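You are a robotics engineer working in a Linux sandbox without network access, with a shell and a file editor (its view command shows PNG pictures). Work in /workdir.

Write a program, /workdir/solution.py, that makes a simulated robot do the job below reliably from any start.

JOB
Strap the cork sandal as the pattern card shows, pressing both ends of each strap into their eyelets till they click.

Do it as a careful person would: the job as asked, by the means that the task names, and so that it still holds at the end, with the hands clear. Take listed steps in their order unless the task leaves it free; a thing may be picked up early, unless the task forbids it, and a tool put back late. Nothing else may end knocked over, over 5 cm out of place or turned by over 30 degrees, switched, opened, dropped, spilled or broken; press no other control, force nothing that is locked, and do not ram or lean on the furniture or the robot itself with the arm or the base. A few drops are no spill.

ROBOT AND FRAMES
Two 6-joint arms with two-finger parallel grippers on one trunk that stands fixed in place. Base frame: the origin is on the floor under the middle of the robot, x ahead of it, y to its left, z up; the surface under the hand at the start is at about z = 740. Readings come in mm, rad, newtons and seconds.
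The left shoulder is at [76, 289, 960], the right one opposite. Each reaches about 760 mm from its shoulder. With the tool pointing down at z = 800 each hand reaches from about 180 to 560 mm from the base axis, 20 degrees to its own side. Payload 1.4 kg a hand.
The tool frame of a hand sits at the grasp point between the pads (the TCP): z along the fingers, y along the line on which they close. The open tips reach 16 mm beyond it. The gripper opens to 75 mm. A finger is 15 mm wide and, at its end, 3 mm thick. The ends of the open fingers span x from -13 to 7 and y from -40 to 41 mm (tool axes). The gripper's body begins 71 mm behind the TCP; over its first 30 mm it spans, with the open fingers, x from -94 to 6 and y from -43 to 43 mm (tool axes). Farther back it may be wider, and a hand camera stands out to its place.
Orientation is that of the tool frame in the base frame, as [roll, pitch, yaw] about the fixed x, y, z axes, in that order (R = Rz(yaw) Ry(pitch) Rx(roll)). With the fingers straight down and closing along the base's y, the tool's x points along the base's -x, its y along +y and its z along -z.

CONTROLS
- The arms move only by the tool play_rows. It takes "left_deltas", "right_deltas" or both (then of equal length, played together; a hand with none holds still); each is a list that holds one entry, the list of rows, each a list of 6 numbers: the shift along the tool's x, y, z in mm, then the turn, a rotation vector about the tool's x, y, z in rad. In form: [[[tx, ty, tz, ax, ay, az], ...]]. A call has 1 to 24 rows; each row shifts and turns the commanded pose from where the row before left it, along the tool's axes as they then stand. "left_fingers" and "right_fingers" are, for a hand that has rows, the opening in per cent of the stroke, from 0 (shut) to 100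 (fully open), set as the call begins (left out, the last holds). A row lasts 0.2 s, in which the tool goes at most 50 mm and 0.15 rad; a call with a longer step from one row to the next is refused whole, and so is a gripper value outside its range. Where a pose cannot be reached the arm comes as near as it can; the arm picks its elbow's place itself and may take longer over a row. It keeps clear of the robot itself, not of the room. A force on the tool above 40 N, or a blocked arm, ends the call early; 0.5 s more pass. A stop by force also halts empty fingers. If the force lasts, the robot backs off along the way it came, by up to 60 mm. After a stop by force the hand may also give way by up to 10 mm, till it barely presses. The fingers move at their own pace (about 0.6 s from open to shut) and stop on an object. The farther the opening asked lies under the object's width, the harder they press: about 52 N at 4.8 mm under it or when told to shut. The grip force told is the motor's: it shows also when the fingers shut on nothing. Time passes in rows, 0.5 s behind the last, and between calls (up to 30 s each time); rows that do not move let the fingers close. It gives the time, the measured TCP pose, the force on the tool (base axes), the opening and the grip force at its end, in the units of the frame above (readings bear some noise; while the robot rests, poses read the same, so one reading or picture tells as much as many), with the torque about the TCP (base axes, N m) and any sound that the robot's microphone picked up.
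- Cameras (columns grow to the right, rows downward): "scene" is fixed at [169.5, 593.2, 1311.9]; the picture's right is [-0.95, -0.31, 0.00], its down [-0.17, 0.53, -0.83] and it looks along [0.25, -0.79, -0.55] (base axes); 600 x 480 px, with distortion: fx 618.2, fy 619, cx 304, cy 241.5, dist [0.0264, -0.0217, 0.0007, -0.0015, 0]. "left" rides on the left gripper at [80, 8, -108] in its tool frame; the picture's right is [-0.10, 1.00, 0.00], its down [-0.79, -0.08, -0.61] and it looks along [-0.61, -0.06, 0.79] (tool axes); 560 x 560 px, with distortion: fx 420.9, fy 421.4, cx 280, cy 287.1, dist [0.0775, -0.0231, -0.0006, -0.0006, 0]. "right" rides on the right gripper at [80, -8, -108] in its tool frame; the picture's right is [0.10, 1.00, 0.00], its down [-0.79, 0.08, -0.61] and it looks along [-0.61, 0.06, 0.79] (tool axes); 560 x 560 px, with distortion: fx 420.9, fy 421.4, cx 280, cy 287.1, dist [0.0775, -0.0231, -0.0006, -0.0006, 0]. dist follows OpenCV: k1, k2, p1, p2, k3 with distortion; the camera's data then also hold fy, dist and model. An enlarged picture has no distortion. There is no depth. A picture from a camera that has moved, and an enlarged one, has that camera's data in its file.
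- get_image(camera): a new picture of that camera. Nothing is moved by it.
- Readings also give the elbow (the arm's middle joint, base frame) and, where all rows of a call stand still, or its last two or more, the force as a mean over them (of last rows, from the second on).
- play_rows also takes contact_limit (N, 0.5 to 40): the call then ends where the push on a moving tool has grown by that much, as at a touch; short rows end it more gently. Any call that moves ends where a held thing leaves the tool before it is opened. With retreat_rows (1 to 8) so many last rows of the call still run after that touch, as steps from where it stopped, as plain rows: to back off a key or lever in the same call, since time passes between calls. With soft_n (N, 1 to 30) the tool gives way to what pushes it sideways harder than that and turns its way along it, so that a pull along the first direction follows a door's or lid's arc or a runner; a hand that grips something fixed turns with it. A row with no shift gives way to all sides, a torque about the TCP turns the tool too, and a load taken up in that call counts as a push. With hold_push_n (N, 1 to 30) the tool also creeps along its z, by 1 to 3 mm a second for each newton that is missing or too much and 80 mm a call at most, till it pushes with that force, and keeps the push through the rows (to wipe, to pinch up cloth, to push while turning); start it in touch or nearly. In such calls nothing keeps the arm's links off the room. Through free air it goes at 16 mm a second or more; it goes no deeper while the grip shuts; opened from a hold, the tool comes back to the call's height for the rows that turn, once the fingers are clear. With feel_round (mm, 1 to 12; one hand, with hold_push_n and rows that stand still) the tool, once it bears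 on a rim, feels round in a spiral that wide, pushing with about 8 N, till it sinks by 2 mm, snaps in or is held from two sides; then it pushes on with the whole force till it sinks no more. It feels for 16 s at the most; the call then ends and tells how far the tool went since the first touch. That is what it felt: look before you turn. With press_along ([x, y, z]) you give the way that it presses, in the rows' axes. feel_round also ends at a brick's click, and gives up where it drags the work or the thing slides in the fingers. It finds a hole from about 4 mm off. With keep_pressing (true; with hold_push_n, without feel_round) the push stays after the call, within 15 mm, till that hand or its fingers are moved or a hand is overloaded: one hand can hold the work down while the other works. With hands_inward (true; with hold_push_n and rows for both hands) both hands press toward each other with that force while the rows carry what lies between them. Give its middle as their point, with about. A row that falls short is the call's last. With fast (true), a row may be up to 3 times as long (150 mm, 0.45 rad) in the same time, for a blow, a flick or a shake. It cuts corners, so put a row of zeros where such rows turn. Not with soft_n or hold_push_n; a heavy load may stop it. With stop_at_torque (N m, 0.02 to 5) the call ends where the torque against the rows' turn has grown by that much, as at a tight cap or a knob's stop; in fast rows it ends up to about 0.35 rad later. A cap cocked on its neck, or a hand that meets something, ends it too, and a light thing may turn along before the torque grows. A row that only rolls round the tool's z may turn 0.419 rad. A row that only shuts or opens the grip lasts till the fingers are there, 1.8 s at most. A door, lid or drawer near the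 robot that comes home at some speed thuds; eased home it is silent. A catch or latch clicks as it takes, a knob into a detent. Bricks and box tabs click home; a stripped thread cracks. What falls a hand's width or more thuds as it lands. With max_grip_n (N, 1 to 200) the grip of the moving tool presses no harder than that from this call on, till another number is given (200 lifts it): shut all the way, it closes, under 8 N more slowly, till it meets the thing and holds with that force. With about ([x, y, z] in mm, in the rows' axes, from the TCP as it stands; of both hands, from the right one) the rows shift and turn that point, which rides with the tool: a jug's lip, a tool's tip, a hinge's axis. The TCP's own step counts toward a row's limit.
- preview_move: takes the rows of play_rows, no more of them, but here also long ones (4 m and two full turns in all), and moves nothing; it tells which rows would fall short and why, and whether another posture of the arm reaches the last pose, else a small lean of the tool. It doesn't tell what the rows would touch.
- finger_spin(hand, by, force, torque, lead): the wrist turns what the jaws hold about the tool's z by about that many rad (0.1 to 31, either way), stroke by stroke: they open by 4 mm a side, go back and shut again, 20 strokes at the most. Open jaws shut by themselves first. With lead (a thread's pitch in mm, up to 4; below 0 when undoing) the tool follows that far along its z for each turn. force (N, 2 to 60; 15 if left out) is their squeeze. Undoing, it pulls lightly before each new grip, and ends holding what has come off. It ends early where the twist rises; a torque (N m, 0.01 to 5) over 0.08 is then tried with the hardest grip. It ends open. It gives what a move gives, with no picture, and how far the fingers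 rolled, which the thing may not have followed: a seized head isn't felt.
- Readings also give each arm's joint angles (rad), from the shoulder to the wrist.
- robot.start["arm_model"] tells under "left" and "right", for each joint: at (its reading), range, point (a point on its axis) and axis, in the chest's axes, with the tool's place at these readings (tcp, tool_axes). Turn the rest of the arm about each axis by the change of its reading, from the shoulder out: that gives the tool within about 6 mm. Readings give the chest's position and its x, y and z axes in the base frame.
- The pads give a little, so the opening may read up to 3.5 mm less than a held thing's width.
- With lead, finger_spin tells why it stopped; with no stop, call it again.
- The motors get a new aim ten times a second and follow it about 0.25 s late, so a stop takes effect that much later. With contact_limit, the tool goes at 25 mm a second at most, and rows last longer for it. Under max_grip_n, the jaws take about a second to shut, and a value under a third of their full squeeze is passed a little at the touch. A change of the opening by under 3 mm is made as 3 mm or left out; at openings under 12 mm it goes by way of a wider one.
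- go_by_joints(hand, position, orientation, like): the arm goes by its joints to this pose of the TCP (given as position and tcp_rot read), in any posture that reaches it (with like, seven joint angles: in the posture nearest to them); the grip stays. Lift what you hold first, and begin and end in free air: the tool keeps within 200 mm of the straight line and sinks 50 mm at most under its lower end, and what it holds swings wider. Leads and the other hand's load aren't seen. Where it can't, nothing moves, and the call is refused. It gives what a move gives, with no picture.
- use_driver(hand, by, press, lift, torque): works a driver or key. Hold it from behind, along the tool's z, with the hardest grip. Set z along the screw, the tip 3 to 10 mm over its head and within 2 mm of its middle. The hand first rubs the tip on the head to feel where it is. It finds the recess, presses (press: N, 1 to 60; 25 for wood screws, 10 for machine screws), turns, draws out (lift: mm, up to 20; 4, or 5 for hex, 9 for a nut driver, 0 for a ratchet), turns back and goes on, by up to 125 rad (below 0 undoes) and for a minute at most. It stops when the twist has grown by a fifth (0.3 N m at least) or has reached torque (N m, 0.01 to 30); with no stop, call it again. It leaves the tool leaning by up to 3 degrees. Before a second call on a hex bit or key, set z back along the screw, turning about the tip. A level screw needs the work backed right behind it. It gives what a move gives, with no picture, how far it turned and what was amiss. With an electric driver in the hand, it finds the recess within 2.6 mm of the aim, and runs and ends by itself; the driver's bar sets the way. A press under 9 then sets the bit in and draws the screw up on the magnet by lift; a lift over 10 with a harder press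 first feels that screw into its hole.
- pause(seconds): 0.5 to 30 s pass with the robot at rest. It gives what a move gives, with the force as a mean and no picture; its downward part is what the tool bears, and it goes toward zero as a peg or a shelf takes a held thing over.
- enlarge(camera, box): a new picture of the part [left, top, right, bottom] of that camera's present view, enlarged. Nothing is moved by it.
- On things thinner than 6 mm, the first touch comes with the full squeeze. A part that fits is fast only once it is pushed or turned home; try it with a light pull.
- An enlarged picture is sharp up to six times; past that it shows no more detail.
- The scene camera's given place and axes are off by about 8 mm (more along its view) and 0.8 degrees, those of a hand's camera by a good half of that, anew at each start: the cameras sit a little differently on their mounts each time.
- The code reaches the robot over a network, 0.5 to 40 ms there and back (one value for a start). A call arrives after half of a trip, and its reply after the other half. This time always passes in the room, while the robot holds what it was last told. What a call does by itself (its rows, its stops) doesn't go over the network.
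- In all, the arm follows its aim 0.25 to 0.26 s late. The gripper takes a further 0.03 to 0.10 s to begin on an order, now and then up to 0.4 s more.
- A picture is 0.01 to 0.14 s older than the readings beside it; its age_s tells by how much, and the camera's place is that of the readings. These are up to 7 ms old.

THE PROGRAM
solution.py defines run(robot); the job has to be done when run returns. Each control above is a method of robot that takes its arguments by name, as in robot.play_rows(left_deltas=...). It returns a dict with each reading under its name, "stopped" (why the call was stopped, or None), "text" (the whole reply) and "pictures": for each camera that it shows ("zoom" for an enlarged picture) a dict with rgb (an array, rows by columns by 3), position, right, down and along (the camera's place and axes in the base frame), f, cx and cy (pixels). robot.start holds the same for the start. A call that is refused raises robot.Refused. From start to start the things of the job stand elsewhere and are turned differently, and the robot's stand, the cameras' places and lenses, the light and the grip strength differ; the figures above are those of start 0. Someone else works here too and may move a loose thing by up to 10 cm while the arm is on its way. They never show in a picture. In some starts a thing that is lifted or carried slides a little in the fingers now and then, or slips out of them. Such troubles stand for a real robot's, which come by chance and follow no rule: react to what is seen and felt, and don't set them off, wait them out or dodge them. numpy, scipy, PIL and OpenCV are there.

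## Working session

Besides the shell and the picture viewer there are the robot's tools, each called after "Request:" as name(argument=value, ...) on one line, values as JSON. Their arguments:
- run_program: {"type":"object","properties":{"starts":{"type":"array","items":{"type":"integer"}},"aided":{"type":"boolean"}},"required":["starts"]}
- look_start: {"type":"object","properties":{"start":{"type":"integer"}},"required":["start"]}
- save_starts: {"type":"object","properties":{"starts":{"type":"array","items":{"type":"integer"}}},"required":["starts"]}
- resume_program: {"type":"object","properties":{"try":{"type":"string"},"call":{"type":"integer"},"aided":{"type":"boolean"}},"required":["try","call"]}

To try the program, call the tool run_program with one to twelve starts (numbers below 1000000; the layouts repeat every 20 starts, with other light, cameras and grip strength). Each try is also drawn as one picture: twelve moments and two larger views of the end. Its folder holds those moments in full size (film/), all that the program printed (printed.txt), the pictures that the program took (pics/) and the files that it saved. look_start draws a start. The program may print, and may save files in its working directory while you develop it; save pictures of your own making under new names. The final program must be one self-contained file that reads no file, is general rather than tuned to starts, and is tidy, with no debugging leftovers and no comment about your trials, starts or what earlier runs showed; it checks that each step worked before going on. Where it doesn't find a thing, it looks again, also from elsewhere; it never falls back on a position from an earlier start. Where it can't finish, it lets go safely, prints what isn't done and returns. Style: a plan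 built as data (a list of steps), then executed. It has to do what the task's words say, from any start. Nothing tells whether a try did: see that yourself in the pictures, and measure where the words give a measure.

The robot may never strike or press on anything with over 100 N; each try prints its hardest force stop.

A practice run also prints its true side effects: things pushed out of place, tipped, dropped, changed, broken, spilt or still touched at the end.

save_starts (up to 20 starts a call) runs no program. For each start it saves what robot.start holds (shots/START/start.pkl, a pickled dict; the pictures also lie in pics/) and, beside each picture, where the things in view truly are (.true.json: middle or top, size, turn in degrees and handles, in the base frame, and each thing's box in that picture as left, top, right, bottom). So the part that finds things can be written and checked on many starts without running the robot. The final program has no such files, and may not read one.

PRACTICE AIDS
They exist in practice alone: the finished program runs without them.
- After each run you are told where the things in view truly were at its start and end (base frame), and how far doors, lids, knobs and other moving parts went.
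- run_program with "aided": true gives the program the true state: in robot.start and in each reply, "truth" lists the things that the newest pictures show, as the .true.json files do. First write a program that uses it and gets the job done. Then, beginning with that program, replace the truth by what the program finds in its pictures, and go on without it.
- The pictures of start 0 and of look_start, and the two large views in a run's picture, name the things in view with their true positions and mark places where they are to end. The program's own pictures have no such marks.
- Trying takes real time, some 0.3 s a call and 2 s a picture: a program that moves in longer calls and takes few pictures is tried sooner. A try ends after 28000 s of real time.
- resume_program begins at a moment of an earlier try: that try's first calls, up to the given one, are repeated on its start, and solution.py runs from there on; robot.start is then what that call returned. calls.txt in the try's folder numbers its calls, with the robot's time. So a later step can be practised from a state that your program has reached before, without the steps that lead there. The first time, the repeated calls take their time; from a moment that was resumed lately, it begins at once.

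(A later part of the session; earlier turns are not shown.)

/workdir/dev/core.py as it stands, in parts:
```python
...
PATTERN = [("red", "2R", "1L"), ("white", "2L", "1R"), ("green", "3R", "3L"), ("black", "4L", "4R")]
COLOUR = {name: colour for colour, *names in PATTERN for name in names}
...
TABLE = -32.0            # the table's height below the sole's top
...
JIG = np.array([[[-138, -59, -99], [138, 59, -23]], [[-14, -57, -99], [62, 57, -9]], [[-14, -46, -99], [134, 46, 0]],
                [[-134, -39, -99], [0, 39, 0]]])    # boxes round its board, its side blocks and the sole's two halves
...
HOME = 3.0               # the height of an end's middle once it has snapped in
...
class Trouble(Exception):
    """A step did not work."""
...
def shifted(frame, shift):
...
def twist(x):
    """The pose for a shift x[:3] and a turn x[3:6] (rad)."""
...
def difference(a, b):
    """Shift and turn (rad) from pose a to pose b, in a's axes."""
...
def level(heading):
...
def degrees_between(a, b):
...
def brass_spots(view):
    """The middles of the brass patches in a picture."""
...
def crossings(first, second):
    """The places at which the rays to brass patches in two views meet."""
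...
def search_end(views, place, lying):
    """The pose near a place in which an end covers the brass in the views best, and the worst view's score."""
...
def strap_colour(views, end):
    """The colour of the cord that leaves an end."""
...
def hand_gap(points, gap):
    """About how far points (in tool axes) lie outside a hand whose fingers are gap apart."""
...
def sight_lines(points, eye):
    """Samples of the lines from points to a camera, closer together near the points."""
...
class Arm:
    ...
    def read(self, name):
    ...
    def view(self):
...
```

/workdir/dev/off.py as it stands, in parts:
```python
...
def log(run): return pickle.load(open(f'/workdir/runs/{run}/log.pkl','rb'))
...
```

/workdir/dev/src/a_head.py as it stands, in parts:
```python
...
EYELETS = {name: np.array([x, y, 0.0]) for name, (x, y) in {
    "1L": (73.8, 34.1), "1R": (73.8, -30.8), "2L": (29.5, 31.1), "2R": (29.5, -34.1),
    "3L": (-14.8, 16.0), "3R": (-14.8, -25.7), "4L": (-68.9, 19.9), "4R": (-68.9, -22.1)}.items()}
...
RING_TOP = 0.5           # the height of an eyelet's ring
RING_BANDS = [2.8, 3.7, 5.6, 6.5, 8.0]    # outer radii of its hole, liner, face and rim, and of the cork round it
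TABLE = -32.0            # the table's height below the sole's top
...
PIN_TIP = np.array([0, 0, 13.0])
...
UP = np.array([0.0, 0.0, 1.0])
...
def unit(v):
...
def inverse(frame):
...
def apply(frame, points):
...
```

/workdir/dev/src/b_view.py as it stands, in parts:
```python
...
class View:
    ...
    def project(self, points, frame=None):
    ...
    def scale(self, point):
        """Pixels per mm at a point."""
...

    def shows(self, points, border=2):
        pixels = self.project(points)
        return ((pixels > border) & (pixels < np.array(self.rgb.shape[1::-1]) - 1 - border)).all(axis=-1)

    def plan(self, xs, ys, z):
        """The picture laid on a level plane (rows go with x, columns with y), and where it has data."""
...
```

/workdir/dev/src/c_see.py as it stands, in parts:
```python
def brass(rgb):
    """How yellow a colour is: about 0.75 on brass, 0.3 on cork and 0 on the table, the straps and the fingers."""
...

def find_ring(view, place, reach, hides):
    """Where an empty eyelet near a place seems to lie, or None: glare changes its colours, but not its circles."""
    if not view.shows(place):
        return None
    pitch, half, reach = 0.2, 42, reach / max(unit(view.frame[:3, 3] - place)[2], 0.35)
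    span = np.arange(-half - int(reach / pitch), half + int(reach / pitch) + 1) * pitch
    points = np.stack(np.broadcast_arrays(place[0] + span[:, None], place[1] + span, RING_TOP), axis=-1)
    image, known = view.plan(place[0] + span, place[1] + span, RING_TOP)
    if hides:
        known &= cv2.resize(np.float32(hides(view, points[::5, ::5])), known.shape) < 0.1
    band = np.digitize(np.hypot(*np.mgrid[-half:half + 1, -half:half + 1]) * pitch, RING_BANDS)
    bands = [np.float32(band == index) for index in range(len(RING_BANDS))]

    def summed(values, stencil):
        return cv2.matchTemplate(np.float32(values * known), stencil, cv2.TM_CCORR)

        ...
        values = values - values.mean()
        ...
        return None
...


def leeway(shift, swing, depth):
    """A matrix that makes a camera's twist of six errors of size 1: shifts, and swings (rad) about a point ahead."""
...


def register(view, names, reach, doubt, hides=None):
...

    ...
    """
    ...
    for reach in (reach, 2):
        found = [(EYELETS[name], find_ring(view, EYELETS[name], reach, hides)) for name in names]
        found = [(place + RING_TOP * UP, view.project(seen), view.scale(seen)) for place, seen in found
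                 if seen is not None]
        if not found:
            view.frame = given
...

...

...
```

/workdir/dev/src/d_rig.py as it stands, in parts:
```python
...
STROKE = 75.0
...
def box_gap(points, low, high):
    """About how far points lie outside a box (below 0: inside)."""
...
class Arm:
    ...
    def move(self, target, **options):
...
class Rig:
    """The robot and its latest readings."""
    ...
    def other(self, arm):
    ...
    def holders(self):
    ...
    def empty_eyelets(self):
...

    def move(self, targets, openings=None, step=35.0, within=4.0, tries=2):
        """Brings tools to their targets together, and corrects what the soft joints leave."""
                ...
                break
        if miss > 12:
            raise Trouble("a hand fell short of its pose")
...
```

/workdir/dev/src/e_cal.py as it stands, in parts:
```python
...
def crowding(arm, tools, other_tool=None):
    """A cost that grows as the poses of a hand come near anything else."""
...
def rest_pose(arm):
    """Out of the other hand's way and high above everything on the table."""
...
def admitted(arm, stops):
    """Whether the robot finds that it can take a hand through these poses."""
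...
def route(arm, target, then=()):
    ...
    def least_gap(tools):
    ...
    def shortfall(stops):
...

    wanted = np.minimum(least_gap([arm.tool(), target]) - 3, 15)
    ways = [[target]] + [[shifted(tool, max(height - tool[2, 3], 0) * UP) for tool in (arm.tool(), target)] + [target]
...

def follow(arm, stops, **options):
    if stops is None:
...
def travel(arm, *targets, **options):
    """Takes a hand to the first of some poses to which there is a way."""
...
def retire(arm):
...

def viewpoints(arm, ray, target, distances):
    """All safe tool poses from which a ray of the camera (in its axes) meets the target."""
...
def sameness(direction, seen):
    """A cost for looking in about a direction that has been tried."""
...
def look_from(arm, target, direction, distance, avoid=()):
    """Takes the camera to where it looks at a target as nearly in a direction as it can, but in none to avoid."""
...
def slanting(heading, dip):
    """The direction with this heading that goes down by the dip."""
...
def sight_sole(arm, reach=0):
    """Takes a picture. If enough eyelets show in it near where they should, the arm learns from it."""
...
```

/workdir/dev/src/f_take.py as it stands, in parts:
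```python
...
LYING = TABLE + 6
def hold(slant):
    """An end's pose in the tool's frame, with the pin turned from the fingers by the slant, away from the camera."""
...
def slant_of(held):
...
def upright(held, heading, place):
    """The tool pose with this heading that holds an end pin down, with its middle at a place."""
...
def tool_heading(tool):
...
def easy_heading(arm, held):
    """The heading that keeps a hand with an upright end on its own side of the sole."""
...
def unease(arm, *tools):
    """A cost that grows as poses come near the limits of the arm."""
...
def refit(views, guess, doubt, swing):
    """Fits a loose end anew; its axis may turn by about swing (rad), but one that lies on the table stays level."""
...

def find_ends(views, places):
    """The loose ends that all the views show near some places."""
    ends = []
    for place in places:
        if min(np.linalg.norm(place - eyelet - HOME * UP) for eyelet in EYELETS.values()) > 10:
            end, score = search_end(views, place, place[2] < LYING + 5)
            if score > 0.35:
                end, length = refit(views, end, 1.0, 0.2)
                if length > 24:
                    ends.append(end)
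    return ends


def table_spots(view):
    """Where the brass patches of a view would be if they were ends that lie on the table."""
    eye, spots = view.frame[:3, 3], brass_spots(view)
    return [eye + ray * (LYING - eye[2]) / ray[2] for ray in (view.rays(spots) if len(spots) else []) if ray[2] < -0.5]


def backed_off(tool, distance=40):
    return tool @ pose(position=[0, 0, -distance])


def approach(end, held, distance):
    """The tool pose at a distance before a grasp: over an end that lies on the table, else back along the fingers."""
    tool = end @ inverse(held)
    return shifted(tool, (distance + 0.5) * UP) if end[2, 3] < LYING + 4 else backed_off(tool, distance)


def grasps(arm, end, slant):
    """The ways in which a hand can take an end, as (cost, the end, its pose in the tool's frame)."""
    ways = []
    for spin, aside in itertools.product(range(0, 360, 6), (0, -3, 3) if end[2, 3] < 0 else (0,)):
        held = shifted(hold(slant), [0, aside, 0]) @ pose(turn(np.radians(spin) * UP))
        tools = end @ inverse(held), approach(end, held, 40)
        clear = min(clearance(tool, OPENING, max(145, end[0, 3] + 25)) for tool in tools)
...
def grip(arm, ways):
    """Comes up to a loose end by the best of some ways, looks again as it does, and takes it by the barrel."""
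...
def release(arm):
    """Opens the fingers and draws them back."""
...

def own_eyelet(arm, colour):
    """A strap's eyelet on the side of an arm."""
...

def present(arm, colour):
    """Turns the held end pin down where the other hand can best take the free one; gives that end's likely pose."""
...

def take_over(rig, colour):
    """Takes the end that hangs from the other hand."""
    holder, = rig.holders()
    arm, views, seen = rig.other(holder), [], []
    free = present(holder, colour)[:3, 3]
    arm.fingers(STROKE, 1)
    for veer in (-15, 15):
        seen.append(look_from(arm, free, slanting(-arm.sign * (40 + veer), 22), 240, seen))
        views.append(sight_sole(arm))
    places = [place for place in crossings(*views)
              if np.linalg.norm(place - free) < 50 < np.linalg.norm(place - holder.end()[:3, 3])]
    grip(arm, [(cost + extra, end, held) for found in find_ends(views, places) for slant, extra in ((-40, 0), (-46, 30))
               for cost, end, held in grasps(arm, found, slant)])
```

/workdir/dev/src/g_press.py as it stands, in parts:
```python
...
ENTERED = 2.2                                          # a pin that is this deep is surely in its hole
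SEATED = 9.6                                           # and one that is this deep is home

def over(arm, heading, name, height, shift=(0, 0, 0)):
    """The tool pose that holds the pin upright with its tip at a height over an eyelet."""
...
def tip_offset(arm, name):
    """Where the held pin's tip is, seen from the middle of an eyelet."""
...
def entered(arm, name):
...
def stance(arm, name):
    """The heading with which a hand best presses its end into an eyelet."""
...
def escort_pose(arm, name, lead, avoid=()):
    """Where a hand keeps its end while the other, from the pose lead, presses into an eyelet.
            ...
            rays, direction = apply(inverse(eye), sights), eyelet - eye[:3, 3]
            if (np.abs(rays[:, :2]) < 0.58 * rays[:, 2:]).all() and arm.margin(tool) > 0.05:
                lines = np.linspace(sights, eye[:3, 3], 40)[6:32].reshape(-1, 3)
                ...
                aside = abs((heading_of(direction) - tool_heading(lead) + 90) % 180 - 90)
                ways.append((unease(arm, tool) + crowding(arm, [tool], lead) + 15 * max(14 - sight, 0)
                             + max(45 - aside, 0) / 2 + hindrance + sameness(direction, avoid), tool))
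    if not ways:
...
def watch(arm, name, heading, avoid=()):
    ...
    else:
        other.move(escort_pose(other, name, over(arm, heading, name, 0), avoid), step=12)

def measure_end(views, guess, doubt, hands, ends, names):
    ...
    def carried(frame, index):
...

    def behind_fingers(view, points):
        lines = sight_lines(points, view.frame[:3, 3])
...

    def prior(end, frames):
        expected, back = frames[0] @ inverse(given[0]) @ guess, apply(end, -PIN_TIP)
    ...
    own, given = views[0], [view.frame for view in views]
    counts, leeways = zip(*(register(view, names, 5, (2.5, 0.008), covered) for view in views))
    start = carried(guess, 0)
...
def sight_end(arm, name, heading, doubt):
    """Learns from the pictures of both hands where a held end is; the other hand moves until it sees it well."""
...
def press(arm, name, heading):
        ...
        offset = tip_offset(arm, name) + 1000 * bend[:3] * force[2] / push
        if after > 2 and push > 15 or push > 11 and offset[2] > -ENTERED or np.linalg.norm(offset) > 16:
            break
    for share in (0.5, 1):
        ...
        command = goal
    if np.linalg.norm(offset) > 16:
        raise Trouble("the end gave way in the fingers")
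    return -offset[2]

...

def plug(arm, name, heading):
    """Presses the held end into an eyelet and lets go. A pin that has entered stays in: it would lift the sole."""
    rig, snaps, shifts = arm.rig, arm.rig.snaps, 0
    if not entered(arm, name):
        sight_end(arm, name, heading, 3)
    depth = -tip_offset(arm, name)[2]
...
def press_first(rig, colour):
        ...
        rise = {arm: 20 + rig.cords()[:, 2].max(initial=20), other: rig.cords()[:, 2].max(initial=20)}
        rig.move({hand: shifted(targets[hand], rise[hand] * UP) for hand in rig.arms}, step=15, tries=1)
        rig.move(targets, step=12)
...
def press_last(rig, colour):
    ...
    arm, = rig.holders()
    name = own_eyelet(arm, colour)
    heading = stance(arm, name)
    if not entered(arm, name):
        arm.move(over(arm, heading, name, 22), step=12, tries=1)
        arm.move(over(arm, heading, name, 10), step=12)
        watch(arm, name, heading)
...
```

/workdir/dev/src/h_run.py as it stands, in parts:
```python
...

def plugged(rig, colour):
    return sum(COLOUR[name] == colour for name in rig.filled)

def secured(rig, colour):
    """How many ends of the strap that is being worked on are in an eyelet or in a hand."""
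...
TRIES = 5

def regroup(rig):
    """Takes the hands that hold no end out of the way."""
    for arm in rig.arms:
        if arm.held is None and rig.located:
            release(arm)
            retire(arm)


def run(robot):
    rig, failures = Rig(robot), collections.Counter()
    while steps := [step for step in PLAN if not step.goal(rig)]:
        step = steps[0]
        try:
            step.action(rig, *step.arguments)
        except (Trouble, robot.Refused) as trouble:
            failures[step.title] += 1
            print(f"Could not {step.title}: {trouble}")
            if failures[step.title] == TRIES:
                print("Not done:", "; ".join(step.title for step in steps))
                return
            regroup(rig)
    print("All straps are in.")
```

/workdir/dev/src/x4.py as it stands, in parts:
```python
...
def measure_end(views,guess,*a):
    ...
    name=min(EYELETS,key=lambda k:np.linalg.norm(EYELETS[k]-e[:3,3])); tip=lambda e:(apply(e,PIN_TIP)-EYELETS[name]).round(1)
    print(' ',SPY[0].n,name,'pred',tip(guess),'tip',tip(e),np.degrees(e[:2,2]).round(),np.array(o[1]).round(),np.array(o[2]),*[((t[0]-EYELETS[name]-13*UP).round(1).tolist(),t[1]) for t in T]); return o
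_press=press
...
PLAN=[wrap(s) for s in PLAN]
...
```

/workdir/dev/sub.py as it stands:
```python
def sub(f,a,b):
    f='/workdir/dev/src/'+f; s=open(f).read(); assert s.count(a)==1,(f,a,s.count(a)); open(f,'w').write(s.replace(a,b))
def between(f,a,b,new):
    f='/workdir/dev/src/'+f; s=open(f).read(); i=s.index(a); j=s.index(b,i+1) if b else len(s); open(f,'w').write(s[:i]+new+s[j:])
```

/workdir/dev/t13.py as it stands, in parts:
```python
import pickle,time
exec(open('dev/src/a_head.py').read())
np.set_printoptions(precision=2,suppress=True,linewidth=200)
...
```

View /workdir/view/m.png

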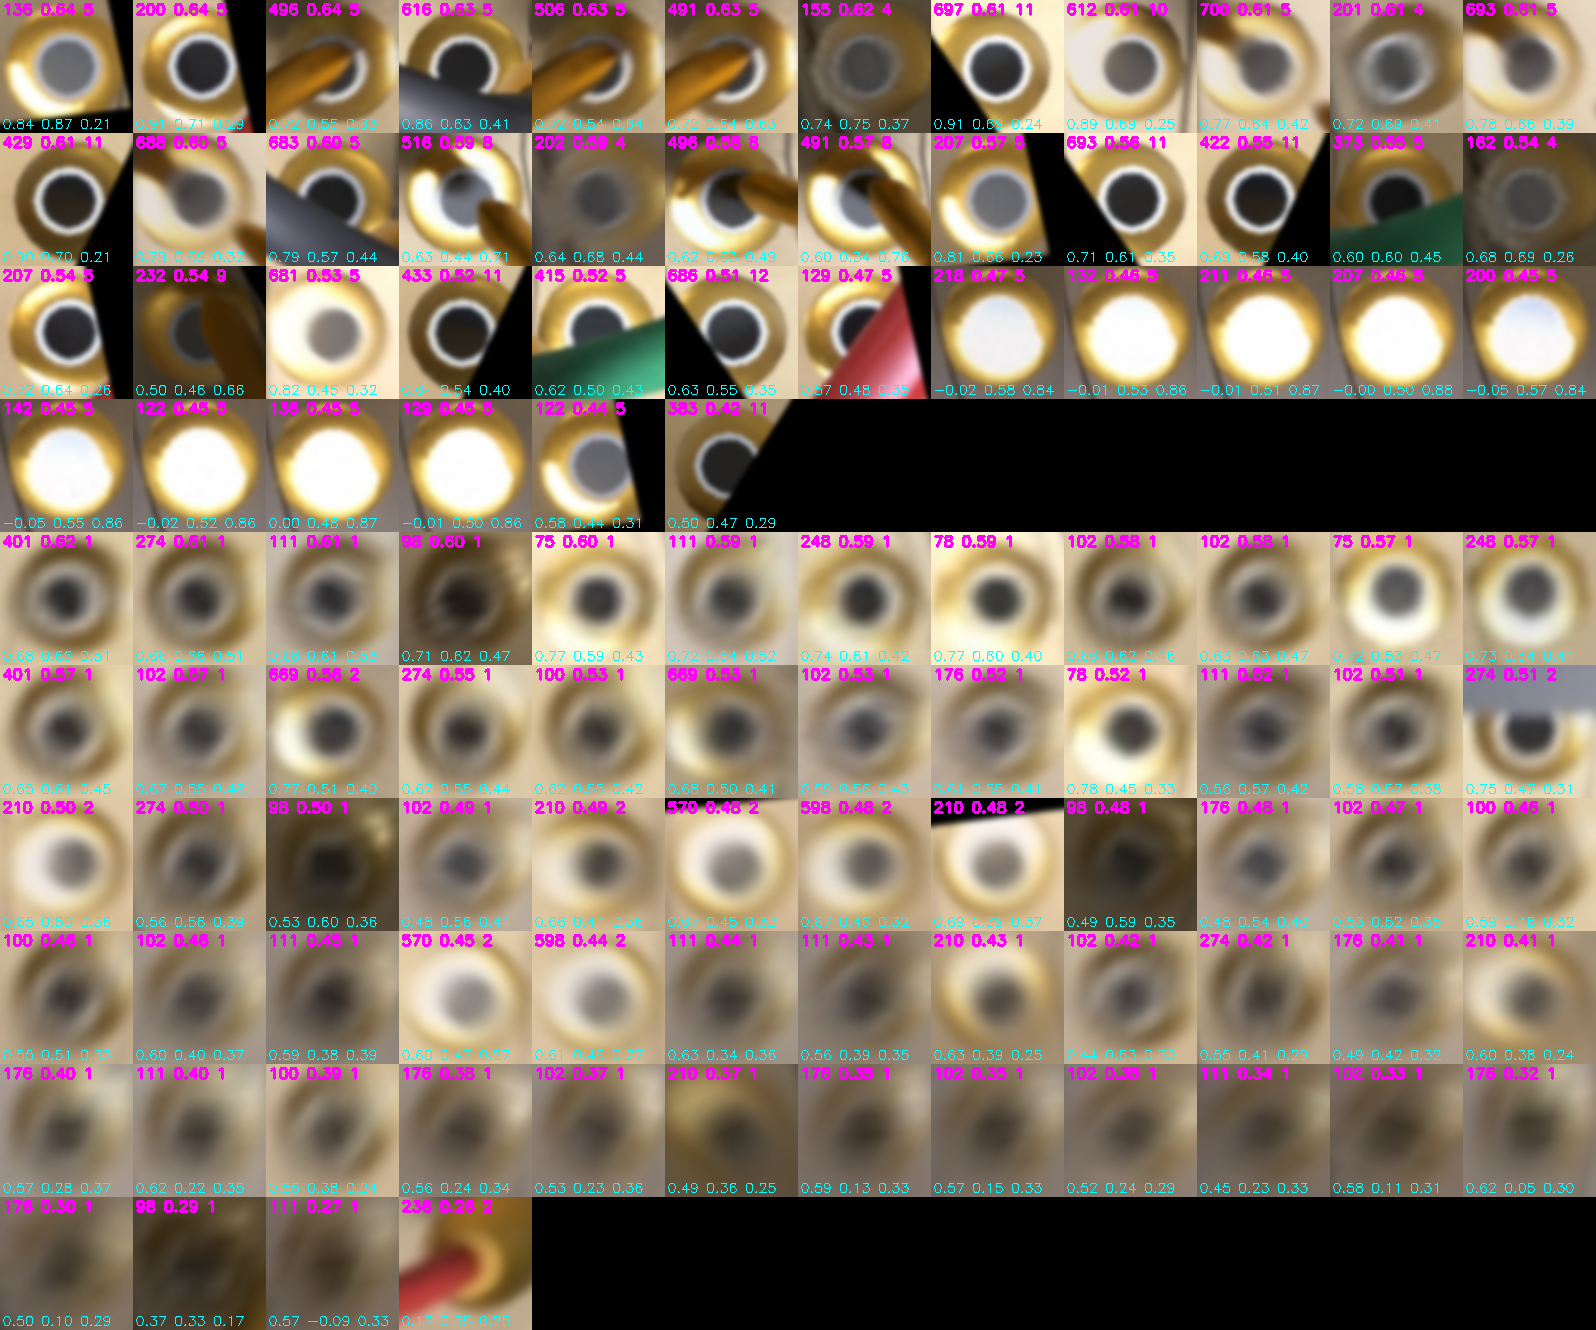

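```bash
cd /workdir; python3 - <<'E'
exec(open('/workdir/dev/sub.py').read())
sub('a_head.py','RING_BANDS = [2.8, 3.7, 5.6, 6.5, 8.0]    # outer radii of its hole, liner, face and rim, and of the cork round it','HOLE, LINER, RING = 2.8, 3.7, 6.5    # the radii of its dark hole, its pale liner and its brass')
between('c_see.py','def find_ring(','def leeway','''def find_ring(view, place, reach):
    """Where an empty eyelet near a place seems to lie, or None: glare changes its colours, but not its circles."""
    if not view.shows(place):
        return None
    pitch, half, reach = 0.2, 36, reach / max(unit(view.frame[:3, 3] - place)[2], 0.35)
    span = np.arange(-half - int(reach / pitch), half + int(reach / pitch) + 1) * pitch
    image, known = view.plan(place[0] + span, place[1] + span, RING_TOP)
    image, known = cv2.GaussianBlur(image, (0, 0), 1.2), cv2.erode(np.uint8(known), np.ones((7, 7)))
    offsets, match = np.moveaxis(np.mgrid[-half:half + 1, -half:half + 1], 0, -1) * pitch, 0
    for values, radius in (np.log(image[..., 2] + 20) / 2, HOLE), (brass(image), LINER), (-brass(image), RING):
        slope = np.stack(np.gradient(values), axis=-1)
        slope *= (known / (np.linalg.norm(slope, axis=-1) + 0.01))[..., None]
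        circle = np.abs(np.linalg.norm(offsets, axis=-1, keepdims=True) - radius) < 0.15
        match += cv2.matchTemplate(np.float32(slope), np.float32(offsets / radius * circle / circle.sum()), cv2.TM_CCORR)
    _, score, _, (column, row) = cv2.minMaxLoc(match / 3)
    return place + [span[row + half], span[column + half], RING_TOP] if score > 0.43 else None


''')
sub('c_see.py','''        found = [(EYELETS[name], find_ring(view, EYELETS[name], reach, hides)) for name in names]
        found = [(place + RING_TOP * UP, view.project(seen), view.scale(seen)) for place, seen in found
                 if seen is not None]
''','''        found = [(EYELETS[name], find_ring(view, EYELETS[name], reach)) for name in names]
        found = [(place + RING_TOP * UP, view.project(seen), view.scale(seen)) for place, seen in found
                 if seen is not None and not (hides and hides(view, seen))]
''')
sub('b_view.py','''    def shows(self''','''    def apart(self, points, others):
        """By how many mm the line of sight to each point misses the nearest of some others."""
        eye = self.frame[:3, 3]
        rays, others = unit(points - eye)[..., None, :], np.reshape(others, (-1, 3)) - eye
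        return np.linalg.norm(np.cross(rays, others), axis=-1).min(axis=-1, initial=np.inf)

    def shows(self''')
between('g_press.py','    def behind_fingers(','    def prior(end, frames)','''    def capped(view, point):
        return view.apart(point, apply(carried(guess, 0), -PIN_TIP)) < 4

    def unclear(view, points):
        eye = view.frame[:3, 3]
        lines = sight_lines(points, eye)
        fingers = np.min([hand_gap(apply(inverse(carried(tool, index)), lines), gap)
                          for index, (tool, gap) in enumerate(hands)], axis=(0, -1))
        behind = eye + (points - eye) * eye[2] / (eye[2] - points[:, 2:])
        rings = np.linalg.norm(behind[:, None] - list(EYELETS.values()), axis=-1).min(axis=1)
        metal = view.apart(points, [apply(end, [0, 0, z]) for end in ends for z in (-9, -3, 3, 8)])
        return (fingers < 1) | (rings < RING + 1) | (metal < 7.5) | (points[:, 2] < 1) | (view is own and from_behind)

''')
sub('g_press.py','(2.5, 0.008), covered)','(2.5, 0.008), capped)')
E
dev/b.sh x4.py; python3 dev/t43.py 030_start0 030_start9 030_start2 | cut -c5-110
```

```text
1555 ../../solution.py
start0 115 new [-0.2  0.2  0.4] old [-0.4  1.4  0.5] [0. 0.] 1 [ 0. 35.] [1 1] [2 1] cap 0.3s
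start0 119 new [0.6 1.4 0.7] old [0.5 1.5 0.8] [ 1. -1.] 3 [ 0. 34.] [1 1] [2 1] cap 0.3s
start0 122 new [0.4 1.2 0.1] old [0.2 0.7 0. ] [ 0. -0.] 4 [ 0. 34.] [1 1] [2 1] cap 0.3s
start0 196 new [-0.2 -0.3 -0.1] old [-0.4 -0.4 -0.3] [-1.  0.] 0 [41. 35.] [3 2] [3 2]  0.3s
start0 201 new [-0.9 -0.3  0.2] old [-1.1 -0.4  0.3] [-0. -1.] 1 [34. 28.] [3 2] [3 1]  0.3s
start0 288 new [-1.7 -0.2  0.9] old [-2.1  0.6  1.2] [-0. -1.] 0 [ 0. 37.] [0 1] [0 1] cap 0.3s
start0 292 new [-2.6  0.1  1.1] old [-2.8  0.3  1.2] [ 0. -0.] 1 [ 0. 36.] [0 1] [0 1] cap 0.2s
start0 347 new [ 0.1 -1.2  0.7] old [ 0.  -1.3  0.5] [1. 1.] 1 [31. 41.] [2 2] [2 2]  0.3s
start0 351 new [-0.4 -1.3  1. ] old [-0.4 -1.1  1.1] [-0. -0.] 1 [31. 39.] [2 2] [2 2]  0.3s
start0 415 new [-0.4  0.1  0.7] old [-0.6 -0.1  0.4] [ 0. -0.] 0 [ 0. 38.] [3 1] [2 1] cap 0.3s
start0 422 new [-0.5 -0.7  0.3] old [-0.5 -0.3  0.5] [ 0. -0.] 2 [ 0. 37.] [2 2] [2 2] cap 0.4s
start0 429 new [-0.7 -0.3  0.4] old [-0.7  0.2  0.7] [-1. -0.] 2 [ 0. 36.] [2 2] [2 2] cap 0.3s
start0 433 new [-0.3 -0.7  0. ] old [-0.3 -0.1  0.2] [-0. -0.] 2 [ 0. 36.] [2 2] [2 2] cap 0.3s
start0 484 new [-0.3 -0.4  0.6] old [-0.2 -0.3  0.5] [-0.  0.] 0 [31. 28.] [1 1] [1 1]  0.2s
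start0 491 new [-0.5  0.3  0.2] old [-0.5  0.3  0.6] [-0. -0.] 0 [27. 16.] [1 1] [0 0]  0.2s
start0 496 new [-0.4 -0.6  0.1] old [-0.  -0.7  0.5] [-0.  0.] 0 [27. 20.] [1 1] [0 0]  0.3s
start0 501 new [-0.3 -0.7  0.2] old [-0.3 -0.5  0.4] [-0.  0.] 0 [27. 32.] [1 1] [0 0]  0.3s
start0 506 new [-0.5 -0.5  0.3] old [-0.6 -0.7  0.2] [-0.  0.] 0 [27. 24.] [1 1] [0 1]  0.2s
start0 511 new [-0.3 -0.4  0.8] old [-0.3 -0.1 -0.4] [-0.  0.] 1 [29. 26.] [1 1] [1 0]  0.2s
start0 516 new [-1.  -0.6  0.1] old [-0.9 -0.6  0.2] [-1. -0.] 1 [29. 18.] [1 1] [1 0]  0.3s
start0 521 new [-0.7  0.2  0.3] old [-0.5  0.1  0.4] [-0. -0.] 0 [29. 24.] [1 1] [1 0]  0.2s
start0 526 new [-0.5  0.2  0.5] old [-0.5  0.2  0.4] [-1.  0.] 0 [29. 37.] [1 1] [1 1]  0.3s
start0 683 new [ 0.3 -1.   0.8] old [ 0.1 -1.4  0.9] [0. 0.] 1 [ 0. 46.] [2 1] [1 1] cap 0.3s
start0 686 new [ 0.1 -0.9  0.5] old [ 1.  -1.  -0.3] [-0.  1.] 0 [ 0. 43.] [1 2] [1 2] cap 0.3s
start0 693 new [ 0.1 -0.5  0.1] old [ 0.  -0.6 -0.2] [-0.  0.] 1 [ 0. 40.] [1 2] [1 1] cap 0.3s
start0 697 new [ 0.1 -0.4 -0.1] old [ 1.  -0.6 -0.7] [1. 0.] 2 [ 0. 37.] [1 2] [1 2] cap 0.3s
start0 750 new [ 0.3 -1.6 -0.7] old [-0.1 -1.3 -0.4] [2. 1.] 2 [12. 34.] [1 1] [1 1]  0.3s
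start0 757 new [-0.1 -0.8 -0.4] old [ 0.2 -1.2 -0.7] [-0. -0.] 2 [14. 22.] [1 1] [0 1]  0.4s
start0 763 new [ 0.2 -1.1  0.1] old [ 0.8 -1.9 -0.4] [-0.  0.] 3 [16. 27.] [1 1] [0 1]  0.3s
start9 112 new [-0.4 -0.1 -0. ] old [-0.6  1.7 -1.2] [-0.  0.] 1 [ 0. 41.] [2 1] [2 0] cap 0.3s
start9 115 new [-0.2 -0.4  0.7] old [-0.9  0.8  0.7] [-0.  0.] 1 [ 0. 36.] [2 1] [2 1] cap 0.3s
start9 121 new [ 0.1 -0.3  0.3] old [-0.6  0.8  0.7] [-0. -0.] 1 [ 0. 38.] [2 1] [2 1] cap 0.4s
start9 126 new [ 0.1 -0.2 -0.1] old [ 0.  -0.  -0.1] [-1.  0.] 2 [ 0. 40.] [2 1] [2 1] cap 0.3s
start9 130 new [0.5 0.3 0.1] old [0.4 0.5 0.2] [ 0. -0.] 1 [ 0. 37.] [2 1] [2 1] cap 0.4s
start9 155 new [-0.6 -0.6  0.1] old [-1.  -0.6 -0. ] [0. 1.] 1 [37. 41.] [3 1] [3 1]  0.3s
start9 162 new [-1.  -0.1  0.5] old [-1.4 -0.1  0.5] [-0. -0.] 1 [36. 41.] [3 2] [3 2]  0.4s
start9 225 new [ 0.3 -0.4 -0.2] old [ 3.5  1.2 -2.2] [ 1. -1.] 1 [ 0. 39.] [1 1] [0 1] cap 0.3s
start9 232 new [ 0.4 -0.7  0.6] old [ 3.  -1.3 -0.5] [-0.  0.] 1 [ 0. 10.] [2 1] [1 0] cap 0.4s
start9 236 new [ 0.2 -0.1  0.1] old [ 0.3 -0.3 -1.7] [-1.  1.] 2 [ 0. 32.] [1 1] [1 1] cap 0.3s
start9 243 new [ 0.1 -0.5  0.4] old [ 0.  -1.3  0.4] [-0.  1.] 1 [ 0. 35.] [1 1] [1 1] cap 0.3s
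start9 250 new [ 0.4 -0.1 -0.2] old [ 0.4 -0.4 -0.2] [0. 0.] 1 [ 0. 34.] [1 1] [1 1] cap 0.3s
start9 302 new [-0.4 -0.7  1.1] old [-0.3 -0.8  0.8] [ 0. -0.] 0 [36. 29.] [1 1] [1 1]  0.2s
start9 305 new [-0.4 -0.8 -0.2] old [-0.2 -0.7 -0.3] [-0. -0.] 0 [30. 31.] [1 1] [1 1]  0.3s
start9 310 new [-0.5 -1.   0. ] old [-0.5 -1.   0. ] [ 1. -0.] 1 [29. 29.] [1 1] [1 1]  0.3s
start9 373 new [-0.3 -0.4  0. ] old [0.6 4.7 2. ] [ 0. -0.] 0 [ 0. 35.] [3 1] [2 1] cap 0.3s
start9 377 new [-0.6  0.4  0.6] old [0.8 4.7 2.6] [ 1. -0.] 1 [ 0. 30.] [2 1] [2 1] cap 0.3s
start9 383 new [-0.5 -0.6  0.6] old [0.7 3.2 2.3] [ 0. -0.] 2 [ 0. 28.] [2 2] [2 2] cap 0.3s
start9 399 new [-0.4 -1.2  0.5] old [0.7 2.2 2. ] [ 0. -0.] 2 [ 0. 35.] [2 1] [2 1] cap 0.3s
start9 452 new [0.8 0.3 1. ] old [1.  0.2 0.7] [-0.  1.] 1 [29. 24.] [1 1] [1 1]  0.3s
start9 459 new [ 0.7  0.1 -0.2] old [ 0.7  0.  -0.3] [-1.  1.] 0 [29. 24.] [1 1] [1 0]  0.3s
start9 464 new [ 0.8  0.4 -0. ] old [ 0.7  0.4 -0. ] [ 0. -0.] 0 [29. 38.] [1 1] [1 0]  0.3s
start9 469 new [1.  0.2 0.1] old [1.  0.2 0.1] [ 0. -0.] 0 [30. 24.] [1 1] [1 1]  0.2s
start9 476 new [ 0.6 -0.   0.5] old [-0.1 -1.   0.4] [ 0. -0.] 1 [26. 22.] [1 1] [0 0]  0.3s
start9 483 new [ 0.8 -0.4  0.2] old [ 0.4 -0.1  0.3] [-1.  1.] 1 [28. 27.] [1 1] [1 0]  0.3s
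start9 488 new [0.7 0.6 0.4] old [0.5 0.8 0.6] [-1.  0.] 1 [28. 34.] [1 1] [1 0]  0.3s
start9 493 new [ 2.1 -1.3 -0.4] old [ 1.5 -0.3 -0.2] [-2.  0.] 1 [28. 11.] [1 0] [1 0]  0.3s
start9 504 new [ 0.5 -0.5  0.2] old [ 1.  -1.1 -0.4] [-0.  1.] 1 [29. 33.] [1 1] [1 0]  0.3s
start9 509 new [ 0.3 -0.1 -0. ] old [ 0.4 -0.1 -0.2] [-0.  0.] 1 [30. 38.] [1 1] [1 0]  0.3s
start9 514 new [0.1 0.  0.9] old [0.2 0.  0.7] [-0.  0.] 1 [32. 39.] [1 1] [1 1]  0.3s
start9 520 new [0.8 0.4 0.7] old [0.8 0.2 0.6] [0. 0.] 1 [29. 35.] [1 1] [1 1]  0.3s
start9 612 new [0.1 0.3 0.4] old [ 0.2 -0.6  0.5] [ 1. -0.] 1 [ 0. 39.] [2 1] [2 0] cap 0.3s
start9 616 new [ 0.2 -0.5  0.4] old [ 0.4 -2.2  0.6] [1. 0.] 1 [ 0. 36.] [2 1] [2 1] cap 0.3s
start9 622 new [0.4 0.1 0.4] old [ 0.5 -0.5  0.7] [0. 0.] 1 [ 0. 39.] [1 2] [1 2] cap 0.3s
start9 629 new [-0.   0.3  0.2] old [0.1 0.  0.2] [0. 0.] 0 [ 0. 40.] [1 2] [1 2] cap 0.3s
start9 681 new [-0.6 -0.5  0.1] old [-1.5 -0.1  0.3] [-0. -1.] 1 [38. 36.] [1 1] [0 1]  0.2s
start9 688 new [-0.2 -0.6  0.1] old [-1.3  0.1  0.5] [-0. -1.] 1 [38. 31.] [1 1] [0 1]  0.2s
start9 693 new [-0.5 -0.3  0.7] old [ 0.1 -0.6  0.4] [0. 0.] 1 [34. 32.] [1 1] [0 1]  0.2s
start9 700 new [-0.4  0.   0.8] old [-0.8  0.2  0.8] [ 0. -0.] 0 [41. 35.] [1 1] [0 1]  0.3s
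start2 117 new [-0.2  0.   0.5] old [-0.6  1.3  0.5] [-1. -1.] 1 [ 0. 38.] [2 1] [2 1] cap 0.3s
start2 122 new [-0.8  0.5  0.4] old [-1.4  1.8  0.8] [ 0. -1.] 2 [ 0. 38.] [3 1] [3 1] cap 0.3s
start2 129 new [0.2 0.  0.7] old [-0.1 -0.   1.6] [-0.  0.] 1 [ 0. 30.] [4 1] [2 0] cap 0.3s
start2 132 new [ 0.  -0.1 -0.2] old [-0.1 -0.   0.4] [-0.  1.] 1 [ 0. 27.] [4 1] [3 0] cap 0.3s
start2 136 new [ 0.1 -0.2  0.1] old [-0.   0.   0.2] [-0.  0.] 1 [ 0. 36.] [4 3] [2 2] cap 0.4s
start2 142 new [-0.1  0.2  0.3] old [-0.3  0.4  0.3] [1. 0.] 0 [ 0. 44.] [4 3] [4 2] cap 0.4s
start2 195 new [-0.6 -1.4  0.1] old [-1.  -1.5  0.1] [-1.  1.] 1 [34. 36.] [3 2] [2 2]  0.3s
start2 202 new [-0.7 -1.4  0.3] old [-1.  -1.4  0.3] [-1. -0.] 1 [38. 38.] [3 2] [2 2]  0.3s
```

```bash
cd /workdir; python3 - <<'E'
exec(open('/workdir/dev/sub.py').read())
# --- moving
sub('e_cal.py','''def viewpoints(''','''def carry(rig, targets):
    """Takes held ends in straight lines to where they are in the target poses; the hands turn on the way."""
    ways = {arm: (arm.end(), difference(arm.end(), target @ arm.held)) for arm, target in targets.items()}
    count = 1 + int(max(np.linalg.norm(way[3:]) for _, way in ways.values()) / 0.3)
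    for share in np.arange(1, count + 1) / count:
        rig.move({arm: start @ twist(share * way) @ inverse(arm.held) for arm, (start, way) in ways.items()},
                 step=14, tries=1, allowed=25)


def viewpoints(''')
sub('d_rig.py','within=4.0, tries=2):','within=4.0, tries=2, allowed=12.0):')
sub('d_rig.py','if miss > 12:','if miss > allowed:')
between('e_cal.py','    wanted = np.minimum(least_gap','def follow','''    if then and not admitted(arm, [shifted(arm.tool(), 60 * UP), target, *then], last=len(then)):
        return None
    wanted = np.minimum(least_gap([arm.tool(), target]) - 3, 15)
    ways = [[target]] + [[shifted(tool, max(height - tool[2, 3], 0) * UP) for tool in (arm.tool(), target)] + [target]
                         for height in (60, 110, 150)]
    if arm.held is None:
        ways += [[way[0], rest_pose(arm)] + way[1:] for way in ways[1:]]
    for allowed in (0, 12):
        for way in ways:
            if shortfall(way) <= allowed and admitted(arm, way + list(then)):
                return way
    return None


''') if False else None
# --- survey
between('f_take.py','def find_ends(','def backed_off','''def find_ends(views, places):
    """The loose ends that all the views show near some places."""
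    ends = []
    for place in places:
        if min(np.linalg.norm(place - eyelet - HOME * UP) for eyelet in EYELETS.values()) > 10:
            end, score = search_end(views, place, place[2] < LYING + 5)
            if score > 0.35:
                end, length = refit(views, end, 1.0, 0.2)
                if length > 24:
                    ray = end[:3, 3] - views[0].frame[:3, 3]
                    ends.append(shifted(end, ray * (LYING - end[2, 3]) / ray[2]) if place[2] < LYING + 5 else end)
    return ends


def table_spots(view):
    """Where the brass patches that a view shows beside the jig would be if they were ends that lie on the table."""
    eye, spots, places = view.frame[:3, 3], brass_spots(view), []
    for ray in view.rays(spots) if len(spots) else []:
        passes = eye + np.outer(np.array([LYING, 16]) - eye[2], ray / min(ray[2], -0.5))
        if ray[2] < -0.5 and box_gap(passes[:, :2], *JIG[0, :, :2]).min() > 0:
            places.append(passes[0])
    return places


def survey(arm, target, directions, distance):
    """Looks at a target in two directions. Gives the views and the places near it where both show brass."""
    views, seen = [], []
    arm.fingers(STROKE, 1)
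    for direction in directions:
        seen.append(look_from(arm, target, direction, distance, seen))
        views.append(sight_sole(arm))
    return views, [place for place in crossings(*views) if LYING - 8 < place[2] < target[2] + 100]


''')
between('f_take.py','def own_eyelet(','def present(','''def lay_down(arm):
    """Lays a strap that hangs from a hand on the table beside the jig."""
    held = hold(-40) if arm.held is None else arm.held
    tools = [upright(held, easy_heading(arm, held) + veer, np.array([x, arm.sign * y, TABLE + 25]))
             for x, y, veer in itertools.product((0, -40, 40), (230, 200, 170), (0, -20, 20))]
    tool = min(tools, key=lambda tool: unease(arm, tool, shifted(tool, 150 * UP)))
    arm.move(shifted(arm.tool(), max(150 - arm.tool()[2, 3], 0) * UP), step=15, tries=1)
    travel(arm, shifted(tool, 150 * UP), step=20, tries=1)
    arm.move(tool, step=15)
    release(arm)
    retire(arm)


def own_eyelet(arm, colour):
    """A strap's eyelet on the side of an arm."""
    return next(name for name in EYELETS if COLOUR[name] == colour and name[1] == arm.side[0].upper())


def plugged(rig, colour):
    return sum(COLOUR[name] == colour for name in rig.filled)


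def lying_grasps(arm, colour):
    """Searches the table on a hand's side for a strap."""
    ways = []
    arm.fingers(STROKE, 1)
    for x, y in (70, 140), (70, 220), (-80, 170), (0, 100), (0, 290), (140, 180):
        look_from(arm, np.array([x, y * arm.sign, TABLE]), -UP, 300)
        view = sight_sole(arm)
        ends = [end for end in find_ends([view], table_spots(view)) if strap_colour([view], end) == colour]
        ways += [way for end in ends for way in grasps(arm, end, 45)]
        if any(way[0] < 150 for way in ways):
            break
    return ways


def stray_grasps(arm, colour):
    """Searches on and round the sole for a loose end of a strap, however it lies or hangs."""
    x, y, _ = EYELETS[own_eyelet(arm, colour)]
    for target in (x, 2.5 * y, 0), (x - 70, y, 0), (x + 50, 0, 0), (x, -3 * y, 0):
        views, places = survey(arm, np.array(target), [slanting(-arm.sign * angle, 50) for angle in (25, 75)], 260)
        ways = [way for end in find_ends(views, places) if strap_colour(views, end) == colour
                for slant in (-40, -20, 0, 20, 45) for way in grasps(arm, end, slant)]
        if ways:
            return ways
    return []


def fetch(arms, colour, searches):
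    """The first hand that finds a loose end of a strap within its reach takes it."""
    for search, arm in itertools.product(searches, arms):
        if ways := search(arm, colour):
            grip(arm, ways)
            return arm
        retire(arm)
    raise Trouble("no loose end of it was found within reach")


def pick_up(rig, colour):
    """Takes an end of a strap from the table, with the hand on whose side it lies."""
    first = next(names[0] for strap, *names in PATTERN if strap == colour)
    arm = fetch(sorted(rig.arms, key=lambda hand: own_eyelet(hand, colour) != first), colour,
                [lying_grasps, stray_grasps])
    arm.move(shifted(arm.tool(), 150 * UP), tries=1, step=20)


''')
between('f_take.py','def take_over(',None,'''def take_over(rig, colour):
    """Takes the end that hangs from the other hand or, if it was lost later, from its eyelet."""
    if plugged(rig, colour):
        arm = fetch(sorted(rig.arms, key=lambda hand: own_eyelet(hand, colour) in rig.filled), colour, [stray_grasps])
        arm.move(shifted(arm.tool(), (40 - arm.end()[2, 3]) * UP), tries=1, step=12, allowed=25)
        return
    holder, = rig.holders()
    if slant_of(holder.held) < 30:
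        lay_down(holder)
        raise Trouble("it had to be laid down for a new grasp")
    arm, free = rig.other(holder), present(holder, colour)[:3, 3]
    views, places = survey(arm, free, [slanting(-arm.sign * angle, 22) for angle in (25, 55)], 240)
    places = [place for place in places
              if np.linalg.norm(place - free) < 50 < np.linalg.norm(place - holder.end()[:3, 3])]
    grip(arm, [(cost + extra, end, held) for found in find_ends(views, places) for slant, extra in ((-40, 0), (-46, 30))
               for cost, end, held in grasps(arm, found, slant)])
''')
# --- pressing
sub('g_press.py','SEATED = 9.6  ','SEATED = 10.3 ')
sub('g_press.py','< 0.58 * rays','< 0.54 * rays')
sub('g_press.py','''                ways.append((unease(arm, tool) + crowding(arm, [tool], lead) + 15 * max(14 - sight, 0)
                             + max(45 - aside, 0) / 2 + hindrance + sameness(direction, avoid), tool))''',
'''                wrap = degrees_between(level(tool_heading(tool)), (eyelet - place) * [1, 1, 0])
                ways.append((unease(arm, tool) + crowding(arm, [tool], lead) + 15 * max(14 - sight, 0) + hindrance
                             + max(45 - aside, 0) / 2 + 3 * max(wrap - 50, 0) + sameness(direction, avoid), tool))''')
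sub('g_press.py','''        other.move(escort_pose(other, name, over(arm, heading, name, 0), avoid), step=12)''','''        carry(arm.rig, {other: escort_pose(other, name, over(arm, heading, name, 0), avoid)})''')
sub('g_press.py','''        if after > 2 and push > 15 or push > 11 and offset[2] > -ENTERED or np.linalg.norm(offset) > 16:
            break''','''        missed, astray = push > 11 and offset[2] > -ENTERED, np.linalg.norm(offset * [2.5, 2.5, 1]) > 25
        if after > 2 and push > 15 or missed or astray:
            break''')
sub('g_press.py','''    if np.linalg.norm(offset) > 16:
        raise Trouble("the end gave way in the fingers")
    return -offset[2]''','''    if astray and not after:
        raise Trouble("the end gave way in the fingers")
    return -tip_offset(arm, name)[2]''')
sub('g_press.py','sight_end(arm, name, heading, 3)','sight_end(arm, name, heading, 2.5)')
between('g_press.py','        rig.move({hand: shifted(targets','    plug(arm, name, heading)\n    retire(arm)','''        carry(rig, {hand: shifted(targets[hand], rise[hand] * UP) for hand in rig.arms})
        carry(rig, targets)
''')
sub('g_press.py','''    name = own_eyelet(arm, colour)
    heading = stance(arm, name)
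    if not entered(arm, name):
        arm.move(over(arm, heading, name, 22), step=12, tries=1)
''','''    name, = [name for name in rig.empty_eyelets() if COLOUR[name] == colour]
    heading = stance(arm, name)
    if not entered(arm, name):
        carry(rig, {arm: over(arm, heading, name, 22)})
''')
between('h_run.py','def plugged(','def secured','')
between('h_run.py','def regroup(',None,'''def regroup(rig):
    """Takes the hands that hold no end out of the way."""
    for arm in rig.arms:
        if arm.held is None and rig.located:
            release(arm)
            retire(arm)


def let_go(rig):
    """Sets down whatever the hands hold and takes them away."""
    for arm in sorted(rig.holders(), key=lambda hand: slant_of(hand.held)):
        if len(rig.holders()) == 1 and len(rig.filled) % 2 == 0:
            lay_down(arm)
        else:
            release(arm)
    regroup(rig)


def attempt(title, action, rig, *arguments):
    """Runs an action, and says so if it does not work."""
    try:
        action(rig, *arguments)
        return True
    except (Trouble, rig.robot.Refused) as trouble:
        print(f"Could not {title}: {trouble}")
        return False


def run(robot):
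    rig, failures = Rig(robot), collections.Counter()
    while steps := [step for step in PLAN if not step.goal(rig)]:
        step = steps[0]
        if not attempt(step.title, step.action, rig, *step.arguments):
            failures[step.title] += 1
            if failures[step.title] == TRIES:
                attempt("let go", let_go, rig)
                print("Not done:", ", ".join(f"eyelet {name} ({COLOUR[name]})" for name in rig.empty_eyelets()))
                return
            attempt("clear the hands", regroup, rig)
    print("All straps are in.")
''')
sub('x4.py',"np.array(o[1]).round(),np.array(o[2])","np.array(o[2]).round(),np.array(o[3])")
E
dev/b.sh x4.py; cat dev/t30.py; cat dev/t37.py; cat dev/mock.py
```

```text
1638 ../../solution.py
exec(open('/workdir/dev/mock.py').read())
def info(arm,T,o=None): return 'h%4d m%.2f r%3d c%3d'%(tool_heading(T),arm.margin(T),room(arm,T,OPENING,o),clearance(T,OPENING,400))
for n in [int(a) for a in sys.argv[1:]]:
    rig,c,ends=mock(n); print('layout',n,c)
    for col,A,B in PATTERN:
        t0=time.time(); a=rig.left if A[1]=='L' else rig.right; b=rig.other(a)
        ways=[w for end in ends(col) for w in grasps(a,end,45)]
        cost,end,held=min(ways,key=lambda w:w[0]); T=end@inverse(held); s='%-5s pick %3d a%d y%4d spin%3d %s'%(col,cost,held[1,3],end[1,3],np.degrees(np.arcsin(T[2,1])),info(a,T))
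        a.move(shifted(T,150*UP)); a.fingers(0); a.held=hold(45)
        free=present(a,col); cost,_,held=min(grasps(b,free,-40),key=lambda w:w[0]); T=free@inverse(held)
        s+=' | pres %s %s | take %3d spin%3d %s'%(a.tool()[:3,3].round(),info(a,a.tool()),cost,np.degrees(np.arcsin(T[2,1])),info(b,T))
        b.move(T); b.fingers(0); b.held=hold(-40)
        h=stance(a,A); lead=over(a,h,A,0); E=escort_pose(b,A,lead); rig.move({a:lead,b:E}); eye=(E@b.eye())[:3,3]
        s+='\n        first %s | escort %s aside %d at %s'%(info(a,over(a,h,A,-10)),info(b,E),(heading_of(EYELETS[A]-eye)-h+90)%180-90,((E@b.held)[:3,3]-EYELETS[A]).round())
        rig.filled.add(A); a.held=None; a.fingers(OPENING); a.move(backed_off(a.tool(),60)); retire(a)
        h=stance(b,B); b.move(over(b,h,B,0)); s+=' | second %s'%info(b,over(b,h,B,-10))
        d=look_from(a,EYELETS[B],slanting(h-a.sign*70,30),260); s+=' | obs aside %d dip %d dist %d sight %d'%((heading_of(d)-h+90)%180-90,90-degrees_between(d,-UP),np.linalg.norm(d),sight_room(a,EYELETS[B]-d,EYELETS[B]))
        rig.filled.add(B); b.held=None; b.fingers(OPENING); b.move(backed_off(b.tool(),60)); retire(a); retire(b)
        print(s,'t%.0f'%(time.time()-t0))
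exec(open('/workdir/dev/off.py').read())
import re
P=lambda o,h:pose(Rotation.from_euler('xyz',o[h+'_tcp_rot']).as_matrix(),o[h+'_position'])
L=log(sys.argv[1]); last=L[0][2]; seen=set()
for i,(n,k,o) in enumerate(L):
    if n=='play_rows': last=o
    if n!='preview_move': continue
    h='left' if 'left_deltas' in k else 'right'; g='right' if h=='left' else 'left'
    T=P(last,h); O=P(last,g); bad=re.search(r'fall short: rows? ([\d, ]+)',o['text']); bad=[int(x) for x in re.findall(r'\d+',bad.group(1))] if bad else []
    rows=k[h+'_deltas'][0]; out=[]
    for j,r in enumerate(rows):
        T=T@twist(np.array(r)); b=inverse(T)@O
        a1=hand_gap(apply(b,hand_points(last[g+'_grip_width'])),last[h+'_grip_width']); a2=hand_gap(apply(inverse(b),hand_points(last[h+'_grip_width'])),last[g+'_grip_width'])
        out.append('%s%d'%('*' if j+1 in bad else '',min(a1.min(),a2.min())))
    key=tuple(T[:3,3].round(-0).astype(int)//2)
    if key in seen or min(a1.min(),a2.min())>70: continue
    seen.add(key)
    print(i,out[-6:],'other pt',hand_points(10)[a1.argmin()].round(),int(a1.min()),'own pt',hand_points(22)[a2.argmin()].round(),int(a2.min()),re.findall(r'short by [\d.]+',o['text'])[:1],'rel',b[:3,3].round(),b[:3,2],b[:3,0])
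exec(open('/workdir/dev/off.py').read())
LAY=pickle.load(open('/workdir/dev/lay.pkl','rb'))
class Mock:
    class Refused(Exception): pass
    def __init__(s,n):
        s.start=pickle.load(open(f'/workdir/shots/{n}/start.pkl','rb')); s.o=dict(s.start); s.n=0
    def preview_move(s,**k): return dict(text='every row is in reach')
    def play_rows(s,**k):
        o=dict(s.o); s.n+=1
        for h in ('left','right'):
            T=pose(Rotation.from_euler('xyz',o[h+'_tcp_rot']).as_matrix(),o[h+'_position'])
            for r in k.get(h+'_deltas',[[]])[0]: T=T@twist(np.array(r))
            o[h+'_position']=T[:3,3]; o[h+'_tcp_rot']=Rotation.from_matrix(T[:3,:3]).as_euler('xyz')
            if h+'_fingers' in k: o[h+'_grip_width']=max(k[h+'_fingers']*.75,10.5)
        o['text']=''; o['stopped']=None; s.o=o; return o
def mock(n):
    rig=Rig(Mock(n)); c=np.array([t['centre'] for t in LAY[n] if t['name']=='cork sandal sole']+[[385 if n==16 else 485,-69 if n==16 else -119,760]])[0]+[0,0,12]
    rig.left,rig.right=rig.arms; rig.left.base=rig.right.base=pose(position=-c); rig.move({a:rest_pose(a) for a in rig.arms},tries=1)
    def ends(col):
        P=[np.array(t['centre'])-c for t in LAY[n] if t['name']==col+' strap end']
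        if len(P)<2: P.append(P[0]-[196,0,0])
        return [pointing(a-b,a) for a,b in (P,P[::-1])]
    return rig,c,ends
```

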